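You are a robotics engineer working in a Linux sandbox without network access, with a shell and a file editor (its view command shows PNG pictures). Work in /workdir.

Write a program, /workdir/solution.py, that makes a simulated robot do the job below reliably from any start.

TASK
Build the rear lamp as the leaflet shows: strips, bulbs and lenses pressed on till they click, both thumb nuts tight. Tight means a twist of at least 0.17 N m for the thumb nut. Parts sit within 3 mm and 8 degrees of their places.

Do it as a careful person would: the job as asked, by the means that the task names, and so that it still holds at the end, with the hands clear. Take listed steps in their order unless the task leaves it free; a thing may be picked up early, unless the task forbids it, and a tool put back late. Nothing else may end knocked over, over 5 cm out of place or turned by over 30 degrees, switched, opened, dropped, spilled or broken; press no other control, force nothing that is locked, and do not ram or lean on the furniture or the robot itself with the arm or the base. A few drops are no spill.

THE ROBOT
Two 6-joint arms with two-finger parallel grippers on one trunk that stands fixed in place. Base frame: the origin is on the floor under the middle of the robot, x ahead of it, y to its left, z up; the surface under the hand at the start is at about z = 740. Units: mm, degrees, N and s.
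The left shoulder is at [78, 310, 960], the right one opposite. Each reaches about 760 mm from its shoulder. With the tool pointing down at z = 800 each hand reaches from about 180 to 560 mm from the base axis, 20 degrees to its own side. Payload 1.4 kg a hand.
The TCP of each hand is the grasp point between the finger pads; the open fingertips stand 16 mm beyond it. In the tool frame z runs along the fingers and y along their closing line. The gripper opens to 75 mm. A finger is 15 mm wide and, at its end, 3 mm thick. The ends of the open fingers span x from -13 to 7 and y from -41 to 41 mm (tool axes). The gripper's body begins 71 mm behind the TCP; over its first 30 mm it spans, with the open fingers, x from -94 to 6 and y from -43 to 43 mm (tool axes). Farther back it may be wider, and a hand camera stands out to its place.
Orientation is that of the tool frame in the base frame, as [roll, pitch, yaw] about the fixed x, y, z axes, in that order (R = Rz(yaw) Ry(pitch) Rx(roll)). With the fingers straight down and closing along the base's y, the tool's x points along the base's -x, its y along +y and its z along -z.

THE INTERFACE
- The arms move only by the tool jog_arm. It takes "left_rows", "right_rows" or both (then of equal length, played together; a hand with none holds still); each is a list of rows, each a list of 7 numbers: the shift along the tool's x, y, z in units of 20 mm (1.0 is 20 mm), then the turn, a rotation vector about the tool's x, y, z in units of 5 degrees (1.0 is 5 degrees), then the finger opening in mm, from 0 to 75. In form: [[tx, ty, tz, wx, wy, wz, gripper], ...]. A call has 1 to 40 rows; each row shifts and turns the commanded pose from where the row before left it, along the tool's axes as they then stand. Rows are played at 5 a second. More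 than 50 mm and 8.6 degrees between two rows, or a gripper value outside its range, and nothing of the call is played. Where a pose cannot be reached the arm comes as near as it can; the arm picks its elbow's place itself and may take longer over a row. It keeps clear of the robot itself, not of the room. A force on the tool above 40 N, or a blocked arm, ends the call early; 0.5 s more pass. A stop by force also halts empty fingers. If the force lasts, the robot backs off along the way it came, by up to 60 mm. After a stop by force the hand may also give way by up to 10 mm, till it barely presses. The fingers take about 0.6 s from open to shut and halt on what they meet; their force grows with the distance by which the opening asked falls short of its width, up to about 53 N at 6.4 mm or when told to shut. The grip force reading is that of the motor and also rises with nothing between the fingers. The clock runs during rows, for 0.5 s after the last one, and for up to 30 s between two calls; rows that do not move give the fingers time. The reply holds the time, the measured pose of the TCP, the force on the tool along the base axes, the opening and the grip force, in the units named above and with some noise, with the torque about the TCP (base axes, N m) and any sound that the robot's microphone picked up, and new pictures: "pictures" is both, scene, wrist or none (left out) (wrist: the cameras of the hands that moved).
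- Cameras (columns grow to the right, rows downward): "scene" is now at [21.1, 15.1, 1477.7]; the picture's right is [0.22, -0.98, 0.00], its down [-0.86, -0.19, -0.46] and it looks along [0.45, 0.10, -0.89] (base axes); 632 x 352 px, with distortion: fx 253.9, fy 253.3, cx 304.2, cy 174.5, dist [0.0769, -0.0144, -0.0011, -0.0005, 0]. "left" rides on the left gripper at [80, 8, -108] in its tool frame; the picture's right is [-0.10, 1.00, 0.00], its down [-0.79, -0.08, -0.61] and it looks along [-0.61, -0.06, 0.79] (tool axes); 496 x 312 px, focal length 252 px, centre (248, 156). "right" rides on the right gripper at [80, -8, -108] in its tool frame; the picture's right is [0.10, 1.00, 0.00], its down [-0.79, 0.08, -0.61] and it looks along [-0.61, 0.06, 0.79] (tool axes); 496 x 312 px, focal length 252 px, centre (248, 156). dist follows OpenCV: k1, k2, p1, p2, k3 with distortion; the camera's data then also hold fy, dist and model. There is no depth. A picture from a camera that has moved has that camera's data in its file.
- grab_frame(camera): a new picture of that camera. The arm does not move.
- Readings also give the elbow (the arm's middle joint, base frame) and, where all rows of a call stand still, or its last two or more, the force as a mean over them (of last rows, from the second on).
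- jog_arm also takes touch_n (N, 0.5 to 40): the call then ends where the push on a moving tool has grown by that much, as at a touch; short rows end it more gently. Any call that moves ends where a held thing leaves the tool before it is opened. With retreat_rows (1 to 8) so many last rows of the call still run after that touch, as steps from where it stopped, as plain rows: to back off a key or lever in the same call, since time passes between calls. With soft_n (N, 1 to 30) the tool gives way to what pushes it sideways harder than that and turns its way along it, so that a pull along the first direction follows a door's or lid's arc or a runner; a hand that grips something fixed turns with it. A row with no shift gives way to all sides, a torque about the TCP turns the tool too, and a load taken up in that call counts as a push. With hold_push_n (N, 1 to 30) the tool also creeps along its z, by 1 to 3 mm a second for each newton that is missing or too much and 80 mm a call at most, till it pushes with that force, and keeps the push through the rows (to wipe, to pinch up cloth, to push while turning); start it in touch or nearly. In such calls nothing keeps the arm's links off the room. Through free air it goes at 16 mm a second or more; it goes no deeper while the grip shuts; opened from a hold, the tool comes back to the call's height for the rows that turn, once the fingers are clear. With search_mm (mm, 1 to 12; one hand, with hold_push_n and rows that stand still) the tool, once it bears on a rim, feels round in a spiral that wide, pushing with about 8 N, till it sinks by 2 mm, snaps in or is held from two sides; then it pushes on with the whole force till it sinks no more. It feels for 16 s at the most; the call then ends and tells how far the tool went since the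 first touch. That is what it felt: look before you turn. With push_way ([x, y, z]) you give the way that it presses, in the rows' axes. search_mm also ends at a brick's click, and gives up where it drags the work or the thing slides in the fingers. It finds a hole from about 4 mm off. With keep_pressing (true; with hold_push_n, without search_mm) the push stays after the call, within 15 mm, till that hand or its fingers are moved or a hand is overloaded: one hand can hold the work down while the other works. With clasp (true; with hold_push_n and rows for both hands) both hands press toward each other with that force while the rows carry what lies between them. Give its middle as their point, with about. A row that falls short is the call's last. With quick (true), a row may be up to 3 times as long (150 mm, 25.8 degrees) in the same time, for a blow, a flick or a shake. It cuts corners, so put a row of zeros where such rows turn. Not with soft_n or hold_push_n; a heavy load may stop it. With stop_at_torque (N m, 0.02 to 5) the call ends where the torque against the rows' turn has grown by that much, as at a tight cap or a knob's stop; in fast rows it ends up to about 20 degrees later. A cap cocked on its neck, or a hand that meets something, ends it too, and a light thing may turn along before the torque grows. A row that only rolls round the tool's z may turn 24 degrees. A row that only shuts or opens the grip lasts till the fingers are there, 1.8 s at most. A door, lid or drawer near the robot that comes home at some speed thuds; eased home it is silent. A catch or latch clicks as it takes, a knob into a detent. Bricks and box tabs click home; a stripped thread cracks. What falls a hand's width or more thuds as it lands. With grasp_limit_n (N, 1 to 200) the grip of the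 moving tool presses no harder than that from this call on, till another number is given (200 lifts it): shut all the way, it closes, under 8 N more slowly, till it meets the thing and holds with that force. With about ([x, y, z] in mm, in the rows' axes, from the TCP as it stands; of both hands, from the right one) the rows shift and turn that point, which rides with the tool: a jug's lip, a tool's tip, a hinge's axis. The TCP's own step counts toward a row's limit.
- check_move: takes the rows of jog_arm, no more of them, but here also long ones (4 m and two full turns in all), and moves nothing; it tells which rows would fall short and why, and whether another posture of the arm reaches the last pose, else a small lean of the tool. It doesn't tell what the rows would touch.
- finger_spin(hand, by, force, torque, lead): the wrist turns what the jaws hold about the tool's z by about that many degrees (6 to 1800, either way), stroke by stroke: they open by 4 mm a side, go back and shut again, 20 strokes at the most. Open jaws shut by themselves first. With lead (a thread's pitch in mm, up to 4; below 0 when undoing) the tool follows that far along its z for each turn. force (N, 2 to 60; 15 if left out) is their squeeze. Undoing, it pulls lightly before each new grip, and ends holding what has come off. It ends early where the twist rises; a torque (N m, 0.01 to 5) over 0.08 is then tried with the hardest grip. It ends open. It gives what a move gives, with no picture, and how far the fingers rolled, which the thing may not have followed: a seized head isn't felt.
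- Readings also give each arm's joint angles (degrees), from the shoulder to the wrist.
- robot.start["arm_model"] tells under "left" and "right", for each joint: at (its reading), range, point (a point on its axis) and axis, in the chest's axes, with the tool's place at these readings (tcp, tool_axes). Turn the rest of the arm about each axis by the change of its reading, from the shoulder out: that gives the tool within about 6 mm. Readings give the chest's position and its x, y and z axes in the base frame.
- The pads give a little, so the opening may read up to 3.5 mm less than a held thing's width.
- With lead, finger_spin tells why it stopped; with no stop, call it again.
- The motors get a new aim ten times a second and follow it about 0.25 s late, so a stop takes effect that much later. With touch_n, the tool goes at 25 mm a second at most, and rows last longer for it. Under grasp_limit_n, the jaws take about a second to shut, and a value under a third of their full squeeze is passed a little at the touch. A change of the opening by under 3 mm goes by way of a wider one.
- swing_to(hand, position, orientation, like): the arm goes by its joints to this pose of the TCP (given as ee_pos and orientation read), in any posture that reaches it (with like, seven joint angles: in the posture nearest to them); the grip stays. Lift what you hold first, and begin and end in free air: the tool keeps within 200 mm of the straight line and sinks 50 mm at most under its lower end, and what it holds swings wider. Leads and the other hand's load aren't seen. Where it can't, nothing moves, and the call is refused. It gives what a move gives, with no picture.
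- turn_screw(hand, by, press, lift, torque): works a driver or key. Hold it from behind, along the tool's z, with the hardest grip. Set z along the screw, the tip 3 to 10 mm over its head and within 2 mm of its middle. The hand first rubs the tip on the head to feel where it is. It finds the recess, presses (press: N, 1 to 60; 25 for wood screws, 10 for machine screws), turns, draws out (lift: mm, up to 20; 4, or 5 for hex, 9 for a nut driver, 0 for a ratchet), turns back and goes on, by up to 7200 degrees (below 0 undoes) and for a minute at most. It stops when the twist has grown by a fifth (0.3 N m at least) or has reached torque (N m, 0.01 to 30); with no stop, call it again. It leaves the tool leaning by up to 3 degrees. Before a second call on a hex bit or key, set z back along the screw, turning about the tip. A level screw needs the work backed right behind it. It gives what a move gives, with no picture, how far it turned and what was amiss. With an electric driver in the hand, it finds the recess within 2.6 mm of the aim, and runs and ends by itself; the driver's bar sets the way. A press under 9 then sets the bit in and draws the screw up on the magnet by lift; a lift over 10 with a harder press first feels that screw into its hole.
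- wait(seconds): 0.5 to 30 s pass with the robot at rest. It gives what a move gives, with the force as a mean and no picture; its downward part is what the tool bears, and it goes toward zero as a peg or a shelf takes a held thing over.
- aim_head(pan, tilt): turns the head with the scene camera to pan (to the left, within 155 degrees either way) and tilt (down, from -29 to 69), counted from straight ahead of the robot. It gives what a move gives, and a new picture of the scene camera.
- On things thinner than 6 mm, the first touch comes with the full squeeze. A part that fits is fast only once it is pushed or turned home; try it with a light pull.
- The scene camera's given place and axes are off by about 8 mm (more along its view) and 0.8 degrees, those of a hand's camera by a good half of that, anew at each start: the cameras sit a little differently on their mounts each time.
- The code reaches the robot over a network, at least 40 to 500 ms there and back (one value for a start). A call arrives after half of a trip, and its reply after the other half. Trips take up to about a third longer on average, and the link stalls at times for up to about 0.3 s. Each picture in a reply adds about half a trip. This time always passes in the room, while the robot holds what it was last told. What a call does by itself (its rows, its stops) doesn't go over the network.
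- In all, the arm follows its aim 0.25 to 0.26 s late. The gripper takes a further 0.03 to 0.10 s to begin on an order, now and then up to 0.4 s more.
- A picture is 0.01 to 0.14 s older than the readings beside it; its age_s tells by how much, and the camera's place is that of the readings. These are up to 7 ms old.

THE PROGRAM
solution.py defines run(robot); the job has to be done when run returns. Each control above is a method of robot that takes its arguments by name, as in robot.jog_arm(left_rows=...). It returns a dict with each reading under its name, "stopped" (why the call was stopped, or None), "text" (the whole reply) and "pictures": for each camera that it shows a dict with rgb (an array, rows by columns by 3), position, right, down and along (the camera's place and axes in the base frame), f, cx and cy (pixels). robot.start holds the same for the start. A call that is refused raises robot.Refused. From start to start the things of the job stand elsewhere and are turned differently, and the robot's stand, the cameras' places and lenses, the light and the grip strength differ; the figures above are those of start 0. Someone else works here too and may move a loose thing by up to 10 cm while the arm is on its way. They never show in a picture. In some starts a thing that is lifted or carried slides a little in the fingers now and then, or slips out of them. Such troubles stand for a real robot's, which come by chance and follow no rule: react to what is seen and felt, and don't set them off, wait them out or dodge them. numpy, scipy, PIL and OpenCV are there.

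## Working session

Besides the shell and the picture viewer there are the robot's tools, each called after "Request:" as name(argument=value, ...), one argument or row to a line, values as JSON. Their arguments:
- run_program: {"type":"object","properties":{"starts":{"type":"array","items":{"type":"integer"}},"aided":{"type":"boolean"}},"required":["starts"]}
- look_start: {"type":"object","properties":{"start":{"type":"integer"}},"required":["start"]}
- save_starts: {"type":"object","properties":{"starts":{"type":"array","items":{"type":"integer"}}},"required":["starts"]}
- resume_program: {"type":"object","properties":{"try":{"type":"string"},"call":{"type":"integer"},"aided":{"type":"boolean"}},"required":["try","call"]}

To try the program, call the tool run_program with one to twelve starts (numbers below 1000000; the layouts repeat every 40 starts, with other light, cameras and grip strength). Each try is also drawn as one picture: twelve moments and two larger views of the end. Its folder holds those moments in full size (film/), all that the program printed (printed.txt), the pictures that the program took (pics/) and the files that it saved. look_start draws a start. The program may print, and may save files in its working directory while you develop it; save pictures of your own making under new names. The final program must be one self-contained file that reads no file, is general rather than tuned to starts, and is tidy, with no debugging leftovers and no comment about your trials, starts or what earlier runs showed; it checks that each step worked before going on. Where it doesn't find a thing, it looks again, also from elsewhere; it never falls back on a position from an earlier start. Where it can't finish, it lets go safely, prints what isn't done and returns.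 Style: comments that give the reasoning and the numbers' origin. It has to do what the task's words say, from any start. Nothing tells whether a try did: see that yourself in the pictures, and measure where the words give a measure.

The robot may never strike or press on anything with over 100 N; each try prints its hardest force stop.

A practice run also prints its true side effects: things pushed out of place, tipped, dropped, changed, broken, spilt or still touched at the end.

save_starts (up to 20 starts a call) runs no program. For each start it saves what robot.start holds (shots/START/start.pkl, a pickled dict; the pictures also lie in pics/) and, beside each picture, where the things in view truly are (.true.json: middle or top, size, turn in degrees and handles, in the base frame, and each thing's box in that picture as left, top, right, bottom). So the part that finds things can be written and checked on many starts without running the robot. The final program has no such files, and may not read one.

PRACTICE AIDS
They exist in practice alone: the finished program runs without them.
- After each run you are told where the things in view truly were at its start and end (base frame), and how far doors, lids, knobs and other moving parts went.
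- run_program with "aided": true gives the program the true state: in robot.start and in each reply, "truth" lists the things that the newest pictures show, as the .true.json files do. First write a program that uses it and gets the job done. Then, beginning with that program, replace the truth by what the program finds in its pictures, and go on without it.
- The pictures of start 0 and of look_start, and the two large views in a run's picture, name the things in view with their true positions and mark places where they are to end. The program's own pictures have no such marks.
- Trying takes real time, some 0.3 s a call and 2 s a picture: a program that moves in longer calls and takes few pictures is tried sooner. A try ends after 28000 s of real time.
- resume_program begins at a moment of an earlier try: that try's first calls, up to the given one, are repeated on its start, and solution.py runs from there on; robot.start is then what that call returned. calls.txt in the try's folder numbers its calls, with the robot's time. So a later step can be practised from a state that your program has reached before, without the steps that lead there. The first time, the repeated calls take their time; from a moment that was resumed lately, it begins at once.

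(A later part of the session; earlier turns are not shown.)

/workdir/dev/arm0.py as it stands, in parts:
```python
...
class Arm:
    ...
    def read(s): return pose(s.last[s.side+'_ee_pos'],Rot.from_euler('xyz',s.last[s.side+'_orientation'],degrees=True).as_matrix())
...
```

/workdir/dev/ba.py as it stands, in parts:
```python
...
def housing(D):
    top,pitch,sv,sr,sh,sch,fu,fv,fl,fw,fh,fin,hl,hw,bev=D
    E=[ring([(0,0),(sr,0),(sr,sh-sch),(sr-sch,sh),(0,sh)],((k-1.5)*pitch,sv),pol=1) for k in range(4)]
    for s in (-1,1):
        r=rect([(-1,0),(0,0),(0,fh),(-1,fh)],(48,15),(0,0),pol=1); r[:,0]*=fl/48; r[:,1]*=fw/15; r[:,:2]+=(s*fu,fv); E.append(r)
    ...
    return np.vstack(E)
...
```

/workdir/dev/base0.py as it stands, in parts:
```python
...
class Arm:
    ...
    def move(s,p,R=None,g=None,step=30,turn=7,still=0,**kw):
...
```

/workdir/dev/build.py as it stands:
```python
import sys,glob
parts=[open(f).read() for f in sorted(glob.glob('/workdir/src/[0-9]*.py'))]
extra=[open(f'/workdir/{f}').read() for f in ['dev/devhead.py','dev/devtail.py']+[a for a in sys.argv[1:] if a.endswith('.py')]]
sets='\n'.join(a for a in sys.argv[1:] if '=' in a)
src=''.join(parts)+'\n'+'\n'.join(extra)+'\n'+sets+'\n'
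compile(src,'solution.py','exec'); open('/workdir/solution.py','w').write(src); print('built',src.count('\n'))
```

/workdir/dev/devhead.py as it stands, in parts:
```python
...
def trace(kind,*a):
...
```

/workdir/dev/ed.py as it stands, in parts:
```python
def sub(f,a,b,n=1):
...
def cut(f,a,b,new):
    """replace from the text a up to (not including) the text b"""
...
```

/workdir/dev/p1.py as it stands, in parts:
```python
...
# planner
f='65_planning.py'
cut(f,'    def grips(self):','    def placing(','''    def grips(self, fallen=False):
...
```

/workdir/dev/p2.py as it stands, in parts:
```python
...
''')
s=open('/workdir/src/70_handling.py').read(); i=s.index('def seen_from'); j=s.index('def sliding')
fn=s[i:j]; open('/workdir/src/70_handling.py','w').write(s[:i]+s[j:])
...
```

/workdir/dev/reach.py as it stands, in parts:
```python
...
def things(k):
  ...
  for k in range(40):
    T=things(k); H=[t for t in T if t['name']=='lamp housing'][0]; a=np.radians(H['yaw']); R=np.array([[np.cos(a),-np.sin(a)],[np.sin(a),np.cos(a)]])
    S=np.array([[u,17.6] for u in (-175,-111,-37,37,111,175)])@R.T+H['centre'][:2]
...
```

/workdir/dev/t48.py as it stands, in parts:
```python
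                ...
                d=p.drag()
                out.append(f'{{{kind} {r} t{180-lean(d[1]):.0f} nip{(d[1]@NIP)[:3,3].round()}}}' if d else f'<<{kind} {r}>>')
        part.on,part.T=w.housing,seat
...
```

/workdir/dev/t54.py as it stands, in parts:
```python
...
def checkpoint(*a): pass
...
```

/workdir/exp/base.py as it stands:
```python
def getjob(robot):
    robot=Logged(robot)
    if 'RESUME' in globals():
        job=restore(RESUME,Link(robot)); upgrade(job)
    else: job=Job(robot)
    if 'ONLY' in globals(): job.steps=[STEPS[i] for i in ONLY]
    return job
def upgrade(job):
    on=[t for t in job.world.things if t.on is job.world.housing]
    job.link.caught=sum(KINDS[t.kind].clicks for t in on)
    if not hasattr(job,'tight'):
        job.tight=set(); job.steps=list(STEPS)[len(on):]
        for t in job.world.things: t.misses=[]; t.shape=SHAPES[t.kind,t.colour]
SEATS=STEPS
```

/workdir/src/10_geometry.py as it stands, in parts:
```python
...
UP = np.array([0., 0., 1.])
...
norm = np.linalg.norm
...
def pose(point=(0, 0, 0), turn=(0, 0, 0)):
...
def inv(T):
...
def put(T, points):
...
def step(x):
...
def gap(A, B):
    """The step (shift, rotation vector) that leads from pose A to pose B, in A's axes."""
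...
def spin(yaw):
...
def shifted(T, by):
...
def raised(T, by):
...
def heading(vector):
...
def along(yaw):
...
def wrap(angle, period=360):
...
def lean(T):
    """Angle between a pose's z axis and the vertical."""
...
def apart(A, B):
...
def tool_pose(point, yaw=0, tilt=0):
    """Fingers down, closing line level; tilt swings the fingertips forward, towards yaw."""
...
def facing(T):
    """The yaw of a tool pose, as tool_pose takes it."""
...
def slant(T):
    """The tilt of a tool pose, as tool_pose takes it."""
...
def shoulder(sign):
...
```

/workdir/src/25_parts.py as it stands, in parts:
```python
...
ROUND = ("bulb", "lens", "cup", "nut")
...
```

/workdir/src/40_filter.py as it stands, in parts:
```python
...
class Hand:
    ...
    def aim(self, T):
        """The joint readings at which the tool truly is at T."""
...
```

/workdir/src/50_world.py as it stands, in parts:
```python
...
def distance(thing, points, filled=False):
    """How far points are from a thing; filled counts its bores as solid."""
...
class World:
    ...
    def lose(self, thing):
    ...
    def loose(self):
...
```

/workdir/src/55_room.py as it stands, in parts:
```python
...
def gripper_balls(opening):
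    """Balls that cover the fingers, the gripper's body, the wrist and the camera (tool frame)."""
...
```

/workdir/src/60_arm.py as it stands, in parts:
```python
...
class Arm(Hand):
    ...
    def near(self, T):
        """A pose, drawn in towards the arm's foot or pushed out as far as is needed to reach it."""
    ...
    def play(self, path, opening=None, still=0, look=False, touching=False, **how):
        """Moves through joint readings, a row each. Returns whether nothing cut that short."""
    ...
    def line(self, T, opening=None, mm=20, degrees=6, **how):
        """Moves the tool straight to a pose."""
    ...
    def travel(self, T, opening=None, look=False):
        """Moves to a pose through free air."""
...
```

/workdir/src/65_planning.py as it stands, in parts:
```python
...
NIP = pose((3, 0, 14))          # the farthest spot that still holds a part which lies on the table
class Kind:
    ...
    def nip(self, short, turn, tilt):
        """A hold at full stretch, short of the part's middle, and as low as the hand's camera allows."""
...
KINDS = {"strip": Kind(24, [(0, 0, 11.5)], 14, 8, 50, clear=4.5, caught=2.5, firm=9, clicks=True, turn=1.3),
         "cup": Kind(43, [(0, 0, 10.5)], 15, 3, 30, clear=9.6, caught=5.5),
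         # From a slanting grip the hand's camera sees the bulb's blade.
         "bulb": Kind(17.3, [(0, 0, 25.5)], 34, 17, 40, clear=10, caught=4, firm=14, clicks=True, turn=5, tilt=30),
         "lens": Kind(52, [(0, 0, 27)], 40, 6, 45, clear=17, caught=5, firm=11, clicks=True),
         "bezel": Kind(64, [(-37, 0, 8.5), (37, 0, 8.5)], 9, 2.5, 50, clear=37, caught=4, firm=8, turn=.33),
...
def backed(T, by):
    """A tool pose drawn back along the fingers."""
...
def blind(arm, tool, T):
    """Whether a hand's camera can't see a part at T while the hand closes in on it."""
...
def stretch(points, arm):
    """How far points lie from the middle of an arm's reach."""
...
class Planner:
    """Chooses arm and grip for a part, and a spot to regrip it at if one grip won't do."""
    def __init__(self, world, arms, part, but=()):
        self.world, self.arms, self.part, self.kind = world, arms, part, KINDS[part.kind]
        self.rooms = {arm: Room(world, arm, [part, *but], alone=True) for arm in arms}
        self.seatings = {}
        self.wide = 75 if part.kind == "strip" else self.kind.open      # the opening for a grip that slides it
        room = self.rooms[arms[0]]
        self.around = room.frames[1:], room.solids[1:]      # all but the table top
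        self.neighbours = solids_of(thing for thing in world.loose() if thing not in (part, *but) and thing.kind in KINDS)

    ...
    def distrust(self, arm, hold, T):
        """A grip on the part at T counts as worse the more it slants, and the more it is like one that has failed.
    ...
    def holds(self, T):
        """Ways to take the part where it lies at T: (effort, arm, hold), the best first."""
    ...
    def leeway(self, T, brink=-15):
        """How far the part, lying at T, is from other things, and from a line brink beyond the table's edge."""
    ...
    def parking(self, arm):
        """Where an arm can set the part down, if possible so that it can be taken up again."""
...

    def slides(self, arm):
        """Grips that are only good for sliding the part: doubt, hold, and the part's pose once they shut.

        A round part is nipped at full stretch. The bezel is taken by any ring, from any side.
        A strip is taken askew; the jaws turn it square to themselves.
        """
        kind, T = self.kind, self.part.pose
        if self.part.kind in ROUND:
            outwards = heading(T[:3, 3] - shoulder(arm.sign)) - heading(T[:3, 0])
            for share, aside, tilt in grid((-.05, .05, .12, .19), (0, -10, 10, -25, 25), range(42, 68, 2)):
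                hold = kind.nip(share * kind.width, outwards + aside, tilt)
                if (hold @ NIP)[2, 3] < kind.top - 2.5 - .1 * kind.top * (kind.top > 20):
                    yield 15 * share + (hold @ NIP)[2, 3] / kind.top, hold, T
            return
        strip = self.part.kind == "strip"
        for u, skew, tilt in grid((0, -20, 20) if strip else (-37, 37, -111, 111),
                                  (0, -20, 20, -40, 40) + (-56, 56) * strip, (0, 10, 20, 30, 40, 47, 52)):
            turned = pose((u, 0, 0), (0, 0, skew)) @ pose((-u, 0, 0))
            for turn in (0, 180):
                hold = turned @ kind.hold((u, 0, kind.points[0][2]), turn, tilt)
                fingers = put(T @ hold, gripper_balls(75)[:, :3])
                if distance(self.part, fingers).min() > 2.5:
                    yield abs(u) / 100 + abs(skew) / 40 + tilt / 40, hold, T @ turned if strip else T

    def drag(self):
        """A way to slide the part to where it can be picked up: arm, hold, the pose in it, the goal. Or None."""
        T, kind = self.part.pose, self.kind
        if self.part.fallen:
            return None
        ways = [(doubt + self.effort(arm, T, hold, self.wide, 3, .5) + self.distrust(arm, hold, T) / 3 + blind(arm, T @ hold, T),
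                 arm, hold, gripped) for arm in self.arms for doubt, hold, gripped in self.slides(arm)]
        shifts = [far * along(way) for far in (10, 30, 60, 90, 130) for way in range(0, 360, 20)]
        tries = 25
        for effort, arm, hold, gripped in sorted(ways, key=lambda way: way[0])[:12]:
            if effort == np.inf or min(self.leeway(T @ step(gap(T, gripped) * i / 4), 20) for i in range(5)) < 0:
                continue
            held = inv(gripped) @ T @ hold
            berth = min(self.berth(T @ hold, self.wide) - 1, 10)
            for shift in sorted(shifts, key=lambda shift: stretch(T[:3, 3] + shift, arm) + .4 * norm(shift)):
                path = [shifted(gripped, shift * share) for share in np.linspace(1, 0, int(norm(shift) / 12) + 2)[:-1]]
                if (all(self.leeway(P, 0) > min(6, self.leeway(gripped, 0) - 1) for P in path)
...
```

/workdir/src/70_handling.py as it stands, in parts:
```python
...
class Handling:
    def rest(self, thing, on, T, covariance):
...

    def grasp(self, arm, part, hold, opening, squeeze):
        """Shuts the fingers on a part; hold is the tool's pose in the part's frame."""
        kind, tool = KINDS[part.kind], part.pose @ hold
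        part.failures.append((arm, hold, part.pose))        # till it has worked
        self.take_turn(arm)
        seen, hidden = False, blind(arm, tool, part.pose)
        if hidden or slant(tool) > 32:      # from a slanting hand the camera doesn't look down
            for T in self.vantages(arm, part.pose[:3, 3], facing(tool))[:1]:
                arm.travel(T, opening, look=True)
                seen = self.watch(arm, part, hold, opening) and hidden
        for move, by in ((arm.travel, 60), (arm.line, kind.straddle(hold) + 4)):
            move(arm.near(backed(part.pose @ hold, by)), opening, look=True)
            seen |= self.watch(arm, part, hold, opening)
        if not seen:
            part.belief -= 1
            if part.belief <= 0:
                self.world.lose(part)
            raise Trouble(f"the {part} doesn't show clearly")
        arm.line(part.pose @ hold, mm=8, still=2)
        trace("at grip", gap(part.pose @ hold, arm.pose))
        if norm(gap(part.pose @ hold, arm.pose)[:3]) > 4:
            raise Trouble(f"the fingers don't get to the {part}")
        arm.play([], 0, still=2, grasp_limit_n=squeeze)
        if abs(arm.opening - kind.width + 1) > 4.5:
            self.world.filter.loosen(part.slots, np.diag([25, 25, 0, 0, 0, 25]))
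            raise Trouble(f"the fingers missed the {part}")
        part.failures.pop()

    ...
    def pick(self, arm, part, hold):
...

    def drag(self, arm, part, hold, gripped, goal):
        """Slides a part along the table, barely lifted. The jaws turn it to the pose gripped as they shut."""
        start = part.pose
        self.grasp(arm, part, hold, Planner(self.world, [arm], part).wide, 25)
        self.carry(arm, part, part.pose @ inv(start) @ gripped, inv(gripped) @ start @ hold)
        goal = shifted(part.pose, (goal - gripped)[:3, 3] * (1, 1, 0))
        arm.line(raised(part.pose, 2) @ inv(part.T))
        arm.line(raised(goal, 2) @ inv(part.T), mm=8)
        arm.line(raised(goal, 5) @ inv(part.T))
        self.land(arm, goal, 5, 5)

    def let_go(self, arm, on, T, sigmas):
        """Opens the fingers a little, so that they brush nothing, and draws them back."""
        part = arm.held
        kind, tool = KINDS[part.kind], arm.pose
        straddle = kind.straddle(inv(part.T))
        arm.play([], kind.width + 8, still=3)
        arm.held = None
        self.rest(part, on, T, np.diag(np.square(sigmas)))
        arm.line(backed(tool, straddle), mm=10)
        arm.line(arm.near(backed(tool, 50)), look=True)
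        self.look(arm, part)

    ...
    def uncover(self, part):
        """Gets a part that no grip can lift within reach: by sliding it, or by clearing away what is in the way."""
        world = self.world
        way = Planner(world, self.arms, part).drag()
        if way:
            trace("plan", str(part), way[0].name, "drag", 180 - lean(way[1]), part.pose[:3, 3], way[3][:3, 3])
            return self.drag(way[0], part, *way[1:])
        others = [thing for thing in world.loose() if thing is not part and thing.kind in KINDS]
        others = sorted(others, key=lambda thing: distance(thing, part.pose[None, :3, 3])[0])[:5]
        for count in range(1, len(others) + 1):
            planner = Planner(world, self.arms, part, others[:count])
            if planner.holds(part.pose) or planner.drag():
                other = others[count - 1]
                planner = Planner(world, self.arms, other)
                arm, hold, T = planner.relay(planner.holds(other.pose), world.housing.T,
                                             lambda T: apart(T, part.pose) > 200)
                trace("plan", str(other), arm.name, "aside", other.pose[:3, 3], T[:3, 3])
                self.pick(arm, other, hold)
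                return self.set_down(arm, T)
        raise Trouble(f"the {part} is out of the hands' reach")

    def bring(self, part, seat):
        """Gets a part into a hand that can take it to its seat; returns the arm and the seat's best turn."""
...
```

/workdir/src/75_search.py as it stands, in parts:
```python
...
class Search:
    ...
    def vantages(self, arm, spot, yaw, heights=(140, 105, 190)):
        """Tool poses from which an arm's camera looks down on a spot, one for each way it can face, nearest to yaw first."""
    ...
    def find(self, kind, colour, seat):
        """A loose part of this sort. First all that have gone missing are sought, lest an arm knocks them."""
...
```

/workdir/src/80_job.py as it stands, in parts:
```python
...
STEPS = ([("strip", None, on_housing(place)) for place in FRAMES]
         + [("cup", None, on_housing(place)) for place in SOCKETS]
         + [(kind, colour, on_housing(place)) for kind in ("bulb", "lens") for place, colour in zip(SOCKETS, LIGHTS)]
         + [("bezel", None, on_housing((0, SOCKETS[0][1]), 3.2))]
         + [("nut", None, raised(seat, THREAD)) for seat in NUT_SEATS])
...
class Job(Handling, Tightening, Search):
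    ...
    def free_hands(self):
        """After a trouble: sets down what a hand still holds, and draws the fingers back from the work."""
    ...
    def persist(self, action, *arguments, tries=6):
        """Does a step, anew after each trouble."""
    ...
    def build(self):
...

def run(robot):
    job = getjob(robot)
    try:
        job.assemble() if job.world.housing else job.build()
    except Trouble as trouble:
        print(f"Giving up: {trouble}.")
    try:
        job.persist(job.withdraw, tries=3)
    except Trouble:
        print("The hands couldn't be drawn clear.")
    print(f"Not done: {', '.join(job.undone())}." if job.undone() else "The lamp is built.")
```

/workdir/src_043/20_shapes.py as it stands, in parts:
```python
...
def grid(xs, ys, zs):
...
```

View /workdir/v/a.png

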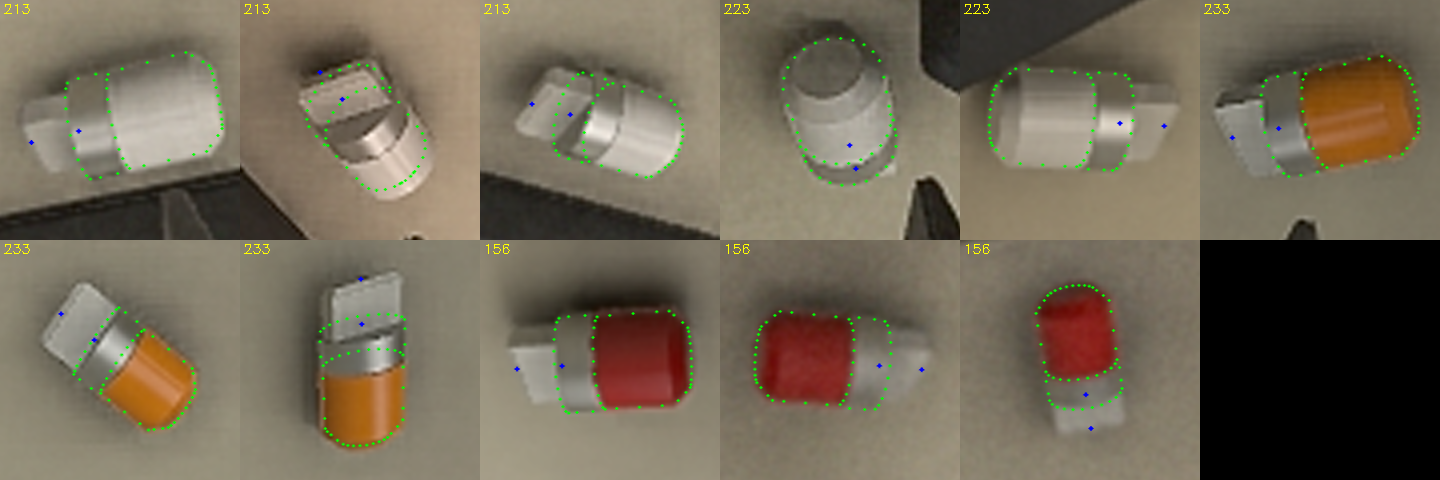

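```bash
cd /workdir/dev; cat > p3.py <<'E'
from ed import *
f='65_planning.py'
cut(f,'    def slides(self, arm):',None,'''    def slides(self, arm):
        """Grips that are only good for sliding the part: doubt, hold, the part's pose once they shut, opening.

        A round part is nipped at full stretch. The bezel is taken by any ring, from any side.
        A strip is taken askew; the jaws turn it square to themselves.
        """
        kind, T = self.kind, self.part.pose
        if self.part.kind in ROUND:
            outwards = heading(T[:3, 3] - shoulder(arm.sign)) - heading(T[:3, 0])
            for share, aside, tilt in grid((-.05, .05, .12, .19), (0, -10, 10, -25, 25), range(42, 68, 2)):
                hold = kind.nip(share * kind.width, outwards + aside, tilt)
                if (hold @ NIP)[2, 3] < kind.top - 2.5 - .1 * kind.top * (kind.top > 20):
                    yield 15 * share + (hold @ NIP)[2, 3] / kind.top, hold, T, kind.open
            return
        strip = self.part.kind == "strip"
        for u, skew, tilt in grid((0, -20, 20) if strip else (-37, 37, -111, 111),
                                  (0, -20, 20, -40, 40) + (-56, 56) * strip, (0, 10, 20, 30, 40, 47, 52)):
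            turned = pose((u, 0, 0), (0, 0, skew)) @ pose((-u, 0, 0))
            for turn in (0, 180):
                hold = turned @ kind.hold((u, 0, kind.points[0][2]), turn, tilt)
                fingers = put(T @ hold, gripper_balls(75)[:, :3])
                if distance(self.part, fingers).min() > 2.5:
                    yield abs(u) / 100 + abs(skew) / 40 + tilt / 40, hold, T @ turned if strip else T, 75

    def rakes(self, arm):
        """Like slides, with shut fingers, which reach farther: hooked into a cup, or pressed on a flat top.

        They press at the middle or beyond it, so that the pull doesn't tip the part.
        """
        kind, T = self.kind, self.part.pose
        if self.part.kind not in ("cup", "lens", "nut"):
            return
        hook = self.part.kind == "cup"
        outwards = heading(T[:3, 3] - shoulder(arm.sign)) - heading(T[:3, 0])
        tips = grid((-4.4, 6.5), (-2.6, 2.6), [16])
        for beyond, roll, tilt in grid((0, -4) if hook else (6, 3, 0, -4), (0, -45, 45, -80, 80), range(50, 80, 3)):
            hold = tool_pose((0, 0, 0), outwards, tilt) @ spin(roll)
            lowest = min(put(hold, tips), key=lambda tip: tip[2])
            hold = shifted(hold, beyond * along(outwards) + (kind.top - 6 * hook) * UP - lowest)
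            if not hook or distance(self.part, put(T @ hold, gripper_balls(0)[:, :3])).min() > -1:
                yield (1 if hook else 3) - beyond / 8 + (tilt - 50) / 30, hold, T, 0

    def drag(self):
        """A way to slide the part to where it can be picked up: arm, hold, opening, the pose in it, the goal. Or None."""
        T = self.part.pose
        ways = [(doubt + self.effort(arm, T, hold, opening, 3, .5) + self.distrust(arm, hold, T) / 3
                 + blind(arm, T @ hold, T), arm, hold, gripped, opening) for arm in self.arms
                for doubt, hold, gripped, opening in (*self.slides(arm), *self.rakes(arm)) if not self.part.fallen]
        shifts = [far * along(way) for far in (10, 30, 60, 90, 130) for way in range(0, 360, 20)]
        tries = 25
        for effort, arm, hold, gripped, opening in sorted(ways, key=lambda way: way[0])[:12]:
            if effort == np.inf or min(self.leeway(T @ step(gap(T, gripped) * i / 4), 20) for i in range(5)) < 0:
                continue
            held, shut = inv(gripped) @ T @ hold, min(opening, self.kind.width + 8)
            berth = min(self.berth(T @ hold, opening) - 1, 10)
            for shift in sorted(shifts, key=lambda shift: stretch(T[:3, 3] + shift, arm) + .4 * norm(shift)):
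                path = [shifted(gripped, shift * share) for share in np.linspace(1, 0, int(norm(shift) / 12) + 2)[:-1]]
                if ((opening or abs(wrap(heading(-shift) - heading((T @ hold)[:3, 2]))) < 45)
                        and all(self.leeway(P, 0) > min(6, self.leeway(gripped, 0) - 1) for P in path)
                        and all(self.berth(P @ held, shut) > berth for P in path)
                        and all(self.effort(arm, P, held, shut, 3, .5) < np.inf for P in path)
                        and (tries := tries - 1) > 0 and len(self.holds(path[0])) > self.part.round):
                    return arm, hold, opening, gripped, path[0]
        return None
''')
sub(f,'''        self.wide = 75 if part.kind == "strip" else self.kind.open      # the opening for a grip that slides it
''','')
f='70_handling.py'
sub(f,'''    def grasp(self, arm, part, hold, opening, squeeze):
        """Shuts the fingers on a part; hold is the tool's pose in the part's frame."""
''','''    def approach(self, arm, part, hold, opening):
        """Brings the hand close to a part, looking at it on the way; hold is the tool's pose in the part's frame."""
''')
sub(f,'''        if hidden or slant(tool) > 32:      # from a slanting hand the camera doesn't look down
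            for T in self.vantages(arm, part.pose[:3, 3], facing(tool))[:1]:''','''        if hidden or slant(tool) > 32 or not opening:       # from a slanting hand the camera doesn't look down
            for T in self.vantages(arm, part.pose[:3, 3], facing(tool))[:1]:''')
sub(f,'''            move(arm.near(backed(part.pose @ hold, by)), opening, look=True)
''','''            move(arm.near(raised(backed(part.pose @ hold, by), 8 * (not opening))), opening, look=True)
''')
sub(f,'''        arm.line(part.pose @ hold, mm=8, still=2)
        trace("at grip"''','''
    def grasp(self, arm, part, hold, opening, squeeze):
        kind = KINDS[part.kind]
        self.approach(arm, part, hold, opening)
        arm.line(part.pose @ hold, mm=8, still=2)
        trace("at grip"''')
sub(f,'def drag(self, arm, part, hold, gripped, goal):','def drag(self, arm, part, hold, opening, gripped, goal):')
sub(f,'Planner(self.world, [arm], part).wide, 25)','opening, 25)')
sub(f,'    def let_go(','''    def rake(self, arm, part, hold, goal):
        """Draws a part towards a goal with the shut fingertips. On a flat top they press with about 5 N."""
        shift = (goal - part.pose)[:3, 3]
        self.approach(arm, part, hold, 0)
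        arm.line(raised(part.pose @ hold, 9), mm=8)
        tool = raised(part.pose @ hold, -4 * (part.kind != "cup"))
        arm.line(tool, mm=4, still=2, touching=True)
        trace("raking", gap(tool, arm.pose), arm.push)
        arm.line(shifted(tool, shift), mm=5, still=2, touching=True)
        trace("raked", gap(shifted(tool, shift), arm.pose), arm.push)
        arm.line(raised(shifted(tool, shift), 25), mm=8, touching=True)
        self.rest(part, None, shifted(part.T, .95 * shift), np.diag(np.square([8, 8, .3, .15, .15, 6])))

    def let_go(''')
cut(f,'        if way:\n            trace("plan", str(part), way[0]','        others = [','''        if way:
            arm, hold, opening, gripped, goal = way
            trace("plan", str(part), arm.name, "drag" if opening else "rake", 180 - lean(hold), part.pose[:3, 3], goal[:3, 3])
            return self.drag(arm, part, hold, opening, gripped, goal) if opening else self.rake(arm, part, hold, goal)
''')
s=open('t48.py').read().replace("f'{{{kind} {r} t","f'{{{kind} {r} o{d[2]} roll{d[0].aim(part.pose@d[1])[5]:.0f} far{apart(d[4],part.pose):.0f} t"); open('t48.py','w').write(s)
E
python p3.py; cd ..; python dev/build.py exp/base.py; cd dev; (OMP_NUM_THREADS=1 python t48.py 0 19 33 36 1 17 & OMP_NUM_THREADS=1 python t48.py 0 21 23 25 2 28 29; wait)
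```

```text
built 2644
21 {strip 580 o75 roll37 far130 t30 nip[ 0. -0. 11.]} 1s
19 {cup 721 o0 roll77 far130 t56 nip[-2.  2. 13.]} 2s
23 {strip 590 o75 roll-23 far60 t47 nip[ 1. -0. 12.]} 1s
33 {nut 710 o36.5 roll0 far60 t56 nip[-1.  0. 10.]} 2s
25 {strip 652 o75 roll-21 far130 t47 nip[ 1.  0. 12.]} {cup 705 o57 roll-0 far130 t56 nip[-2.  1. 10.]} 2s
36 {lens 743 o0 roll78 far130 t68 nip[-4.  4. 44.]} 2s
2 {lens 720 o66 roll-0 far130 t62 nip[ 0. -3. 27.]} 3s
29 {bulb 669 o31.3 roll-7 far130 t58 nip[-0. -1. 20.]} 2s
```

```bash
cd /workdir/dev; python - <<'E'
from reach import things
H={k:[round(v) for v in [t for t in things(k) if t['name']=='lamp housing'][0]['centre'][:2]] for k in range(40)}
open('../exp/e50.py','w').write('HOUS='+repr(H)+'''
def run(robot):
    job=getjob(robot); w=job.world
    job.assemble=lambda:None; Job.assemble=lambda s:None; del job.assemble
    job.build()
    def d(k): return norm(np.array(HOUS[k])-w.housing.T[:2,3])
    k=min((19,36,33,17,27,3,5,8,9,10,11,14),key=d); print('layout',k,d(k))
    def far(t): return min(norm((t.T[:3,3]-shoulder(a.sign))[:2]) for a in job.arms)
    def fetch(sort):
        seat=[s for s in STEPS if s[:2]==sort][0][2]
        job.find(*sort,seat)
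        c=[t for t in w.loose() if (t.kind,t.colour)==sort]
        part=job.target if getattr(job,'target',None) in c else min(c,key=lambda t:apart(t.T,job.where))
        arm,_=job.bring(part,seat); print('got',part); job.free_hands()
    try:
        if k in(19,36,33,27):
            job.target=max(w.loose(),key=lambda t:far(t)*(t.kind!='rack')) if k!=27 else [t for t in w.loose() if t.kind=='bezel'][0]
            job.where=job.target.T; print(job.target,far(job.target))
            job.persist(fetch,(job.target.kind,job.target.colour))
        elif k in(17,3):
            job.persist(job.do_step); job.persist(job.do_step); print('strips on')
        else:
            colour={5:'white',8:'red',9:'orange',10:'white',11:'red',14:'orange'}[k]
            job.steps=[s for s in STEPS if s[:2]==('bulb',colour)]
            b=job.find(*job.steps[0]); pl=Planner(w,job.arms,b); _,arm,hold=pl.holds(b.pose)[0]
            job.pick(arm,b,hold); T=Planner(w,job.arms,b).parking(arm)
            axis=(T@inv(b.T))[:3,1]@T[:3,:3]
            L=T@pose(turn=axis*(25 if k%2 else -15)); arm.travel(raised(L,20)@inv(b.T)); arm.line(raised(L,3)@inv(b.T),still=2)
            arm.play([],40,still=4); arm.held=None; job.rest(b,None,T,np.eye(6)); arm.line(arm.near(raised(arm.pose,60)),mm=10); w.lose(b)
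            checkpoint(job,'laid')
            for s in list(job.steps): job.persist(job.do_step)
            print('bulbs on')
    except Trouble as e: print('GAVE UP',e)
    job.persist(job.withdraw,tries=2)
''')
E
cd ..; python dev/build.py exp/base.py exp/e50.py
```

```text
built 2679
```

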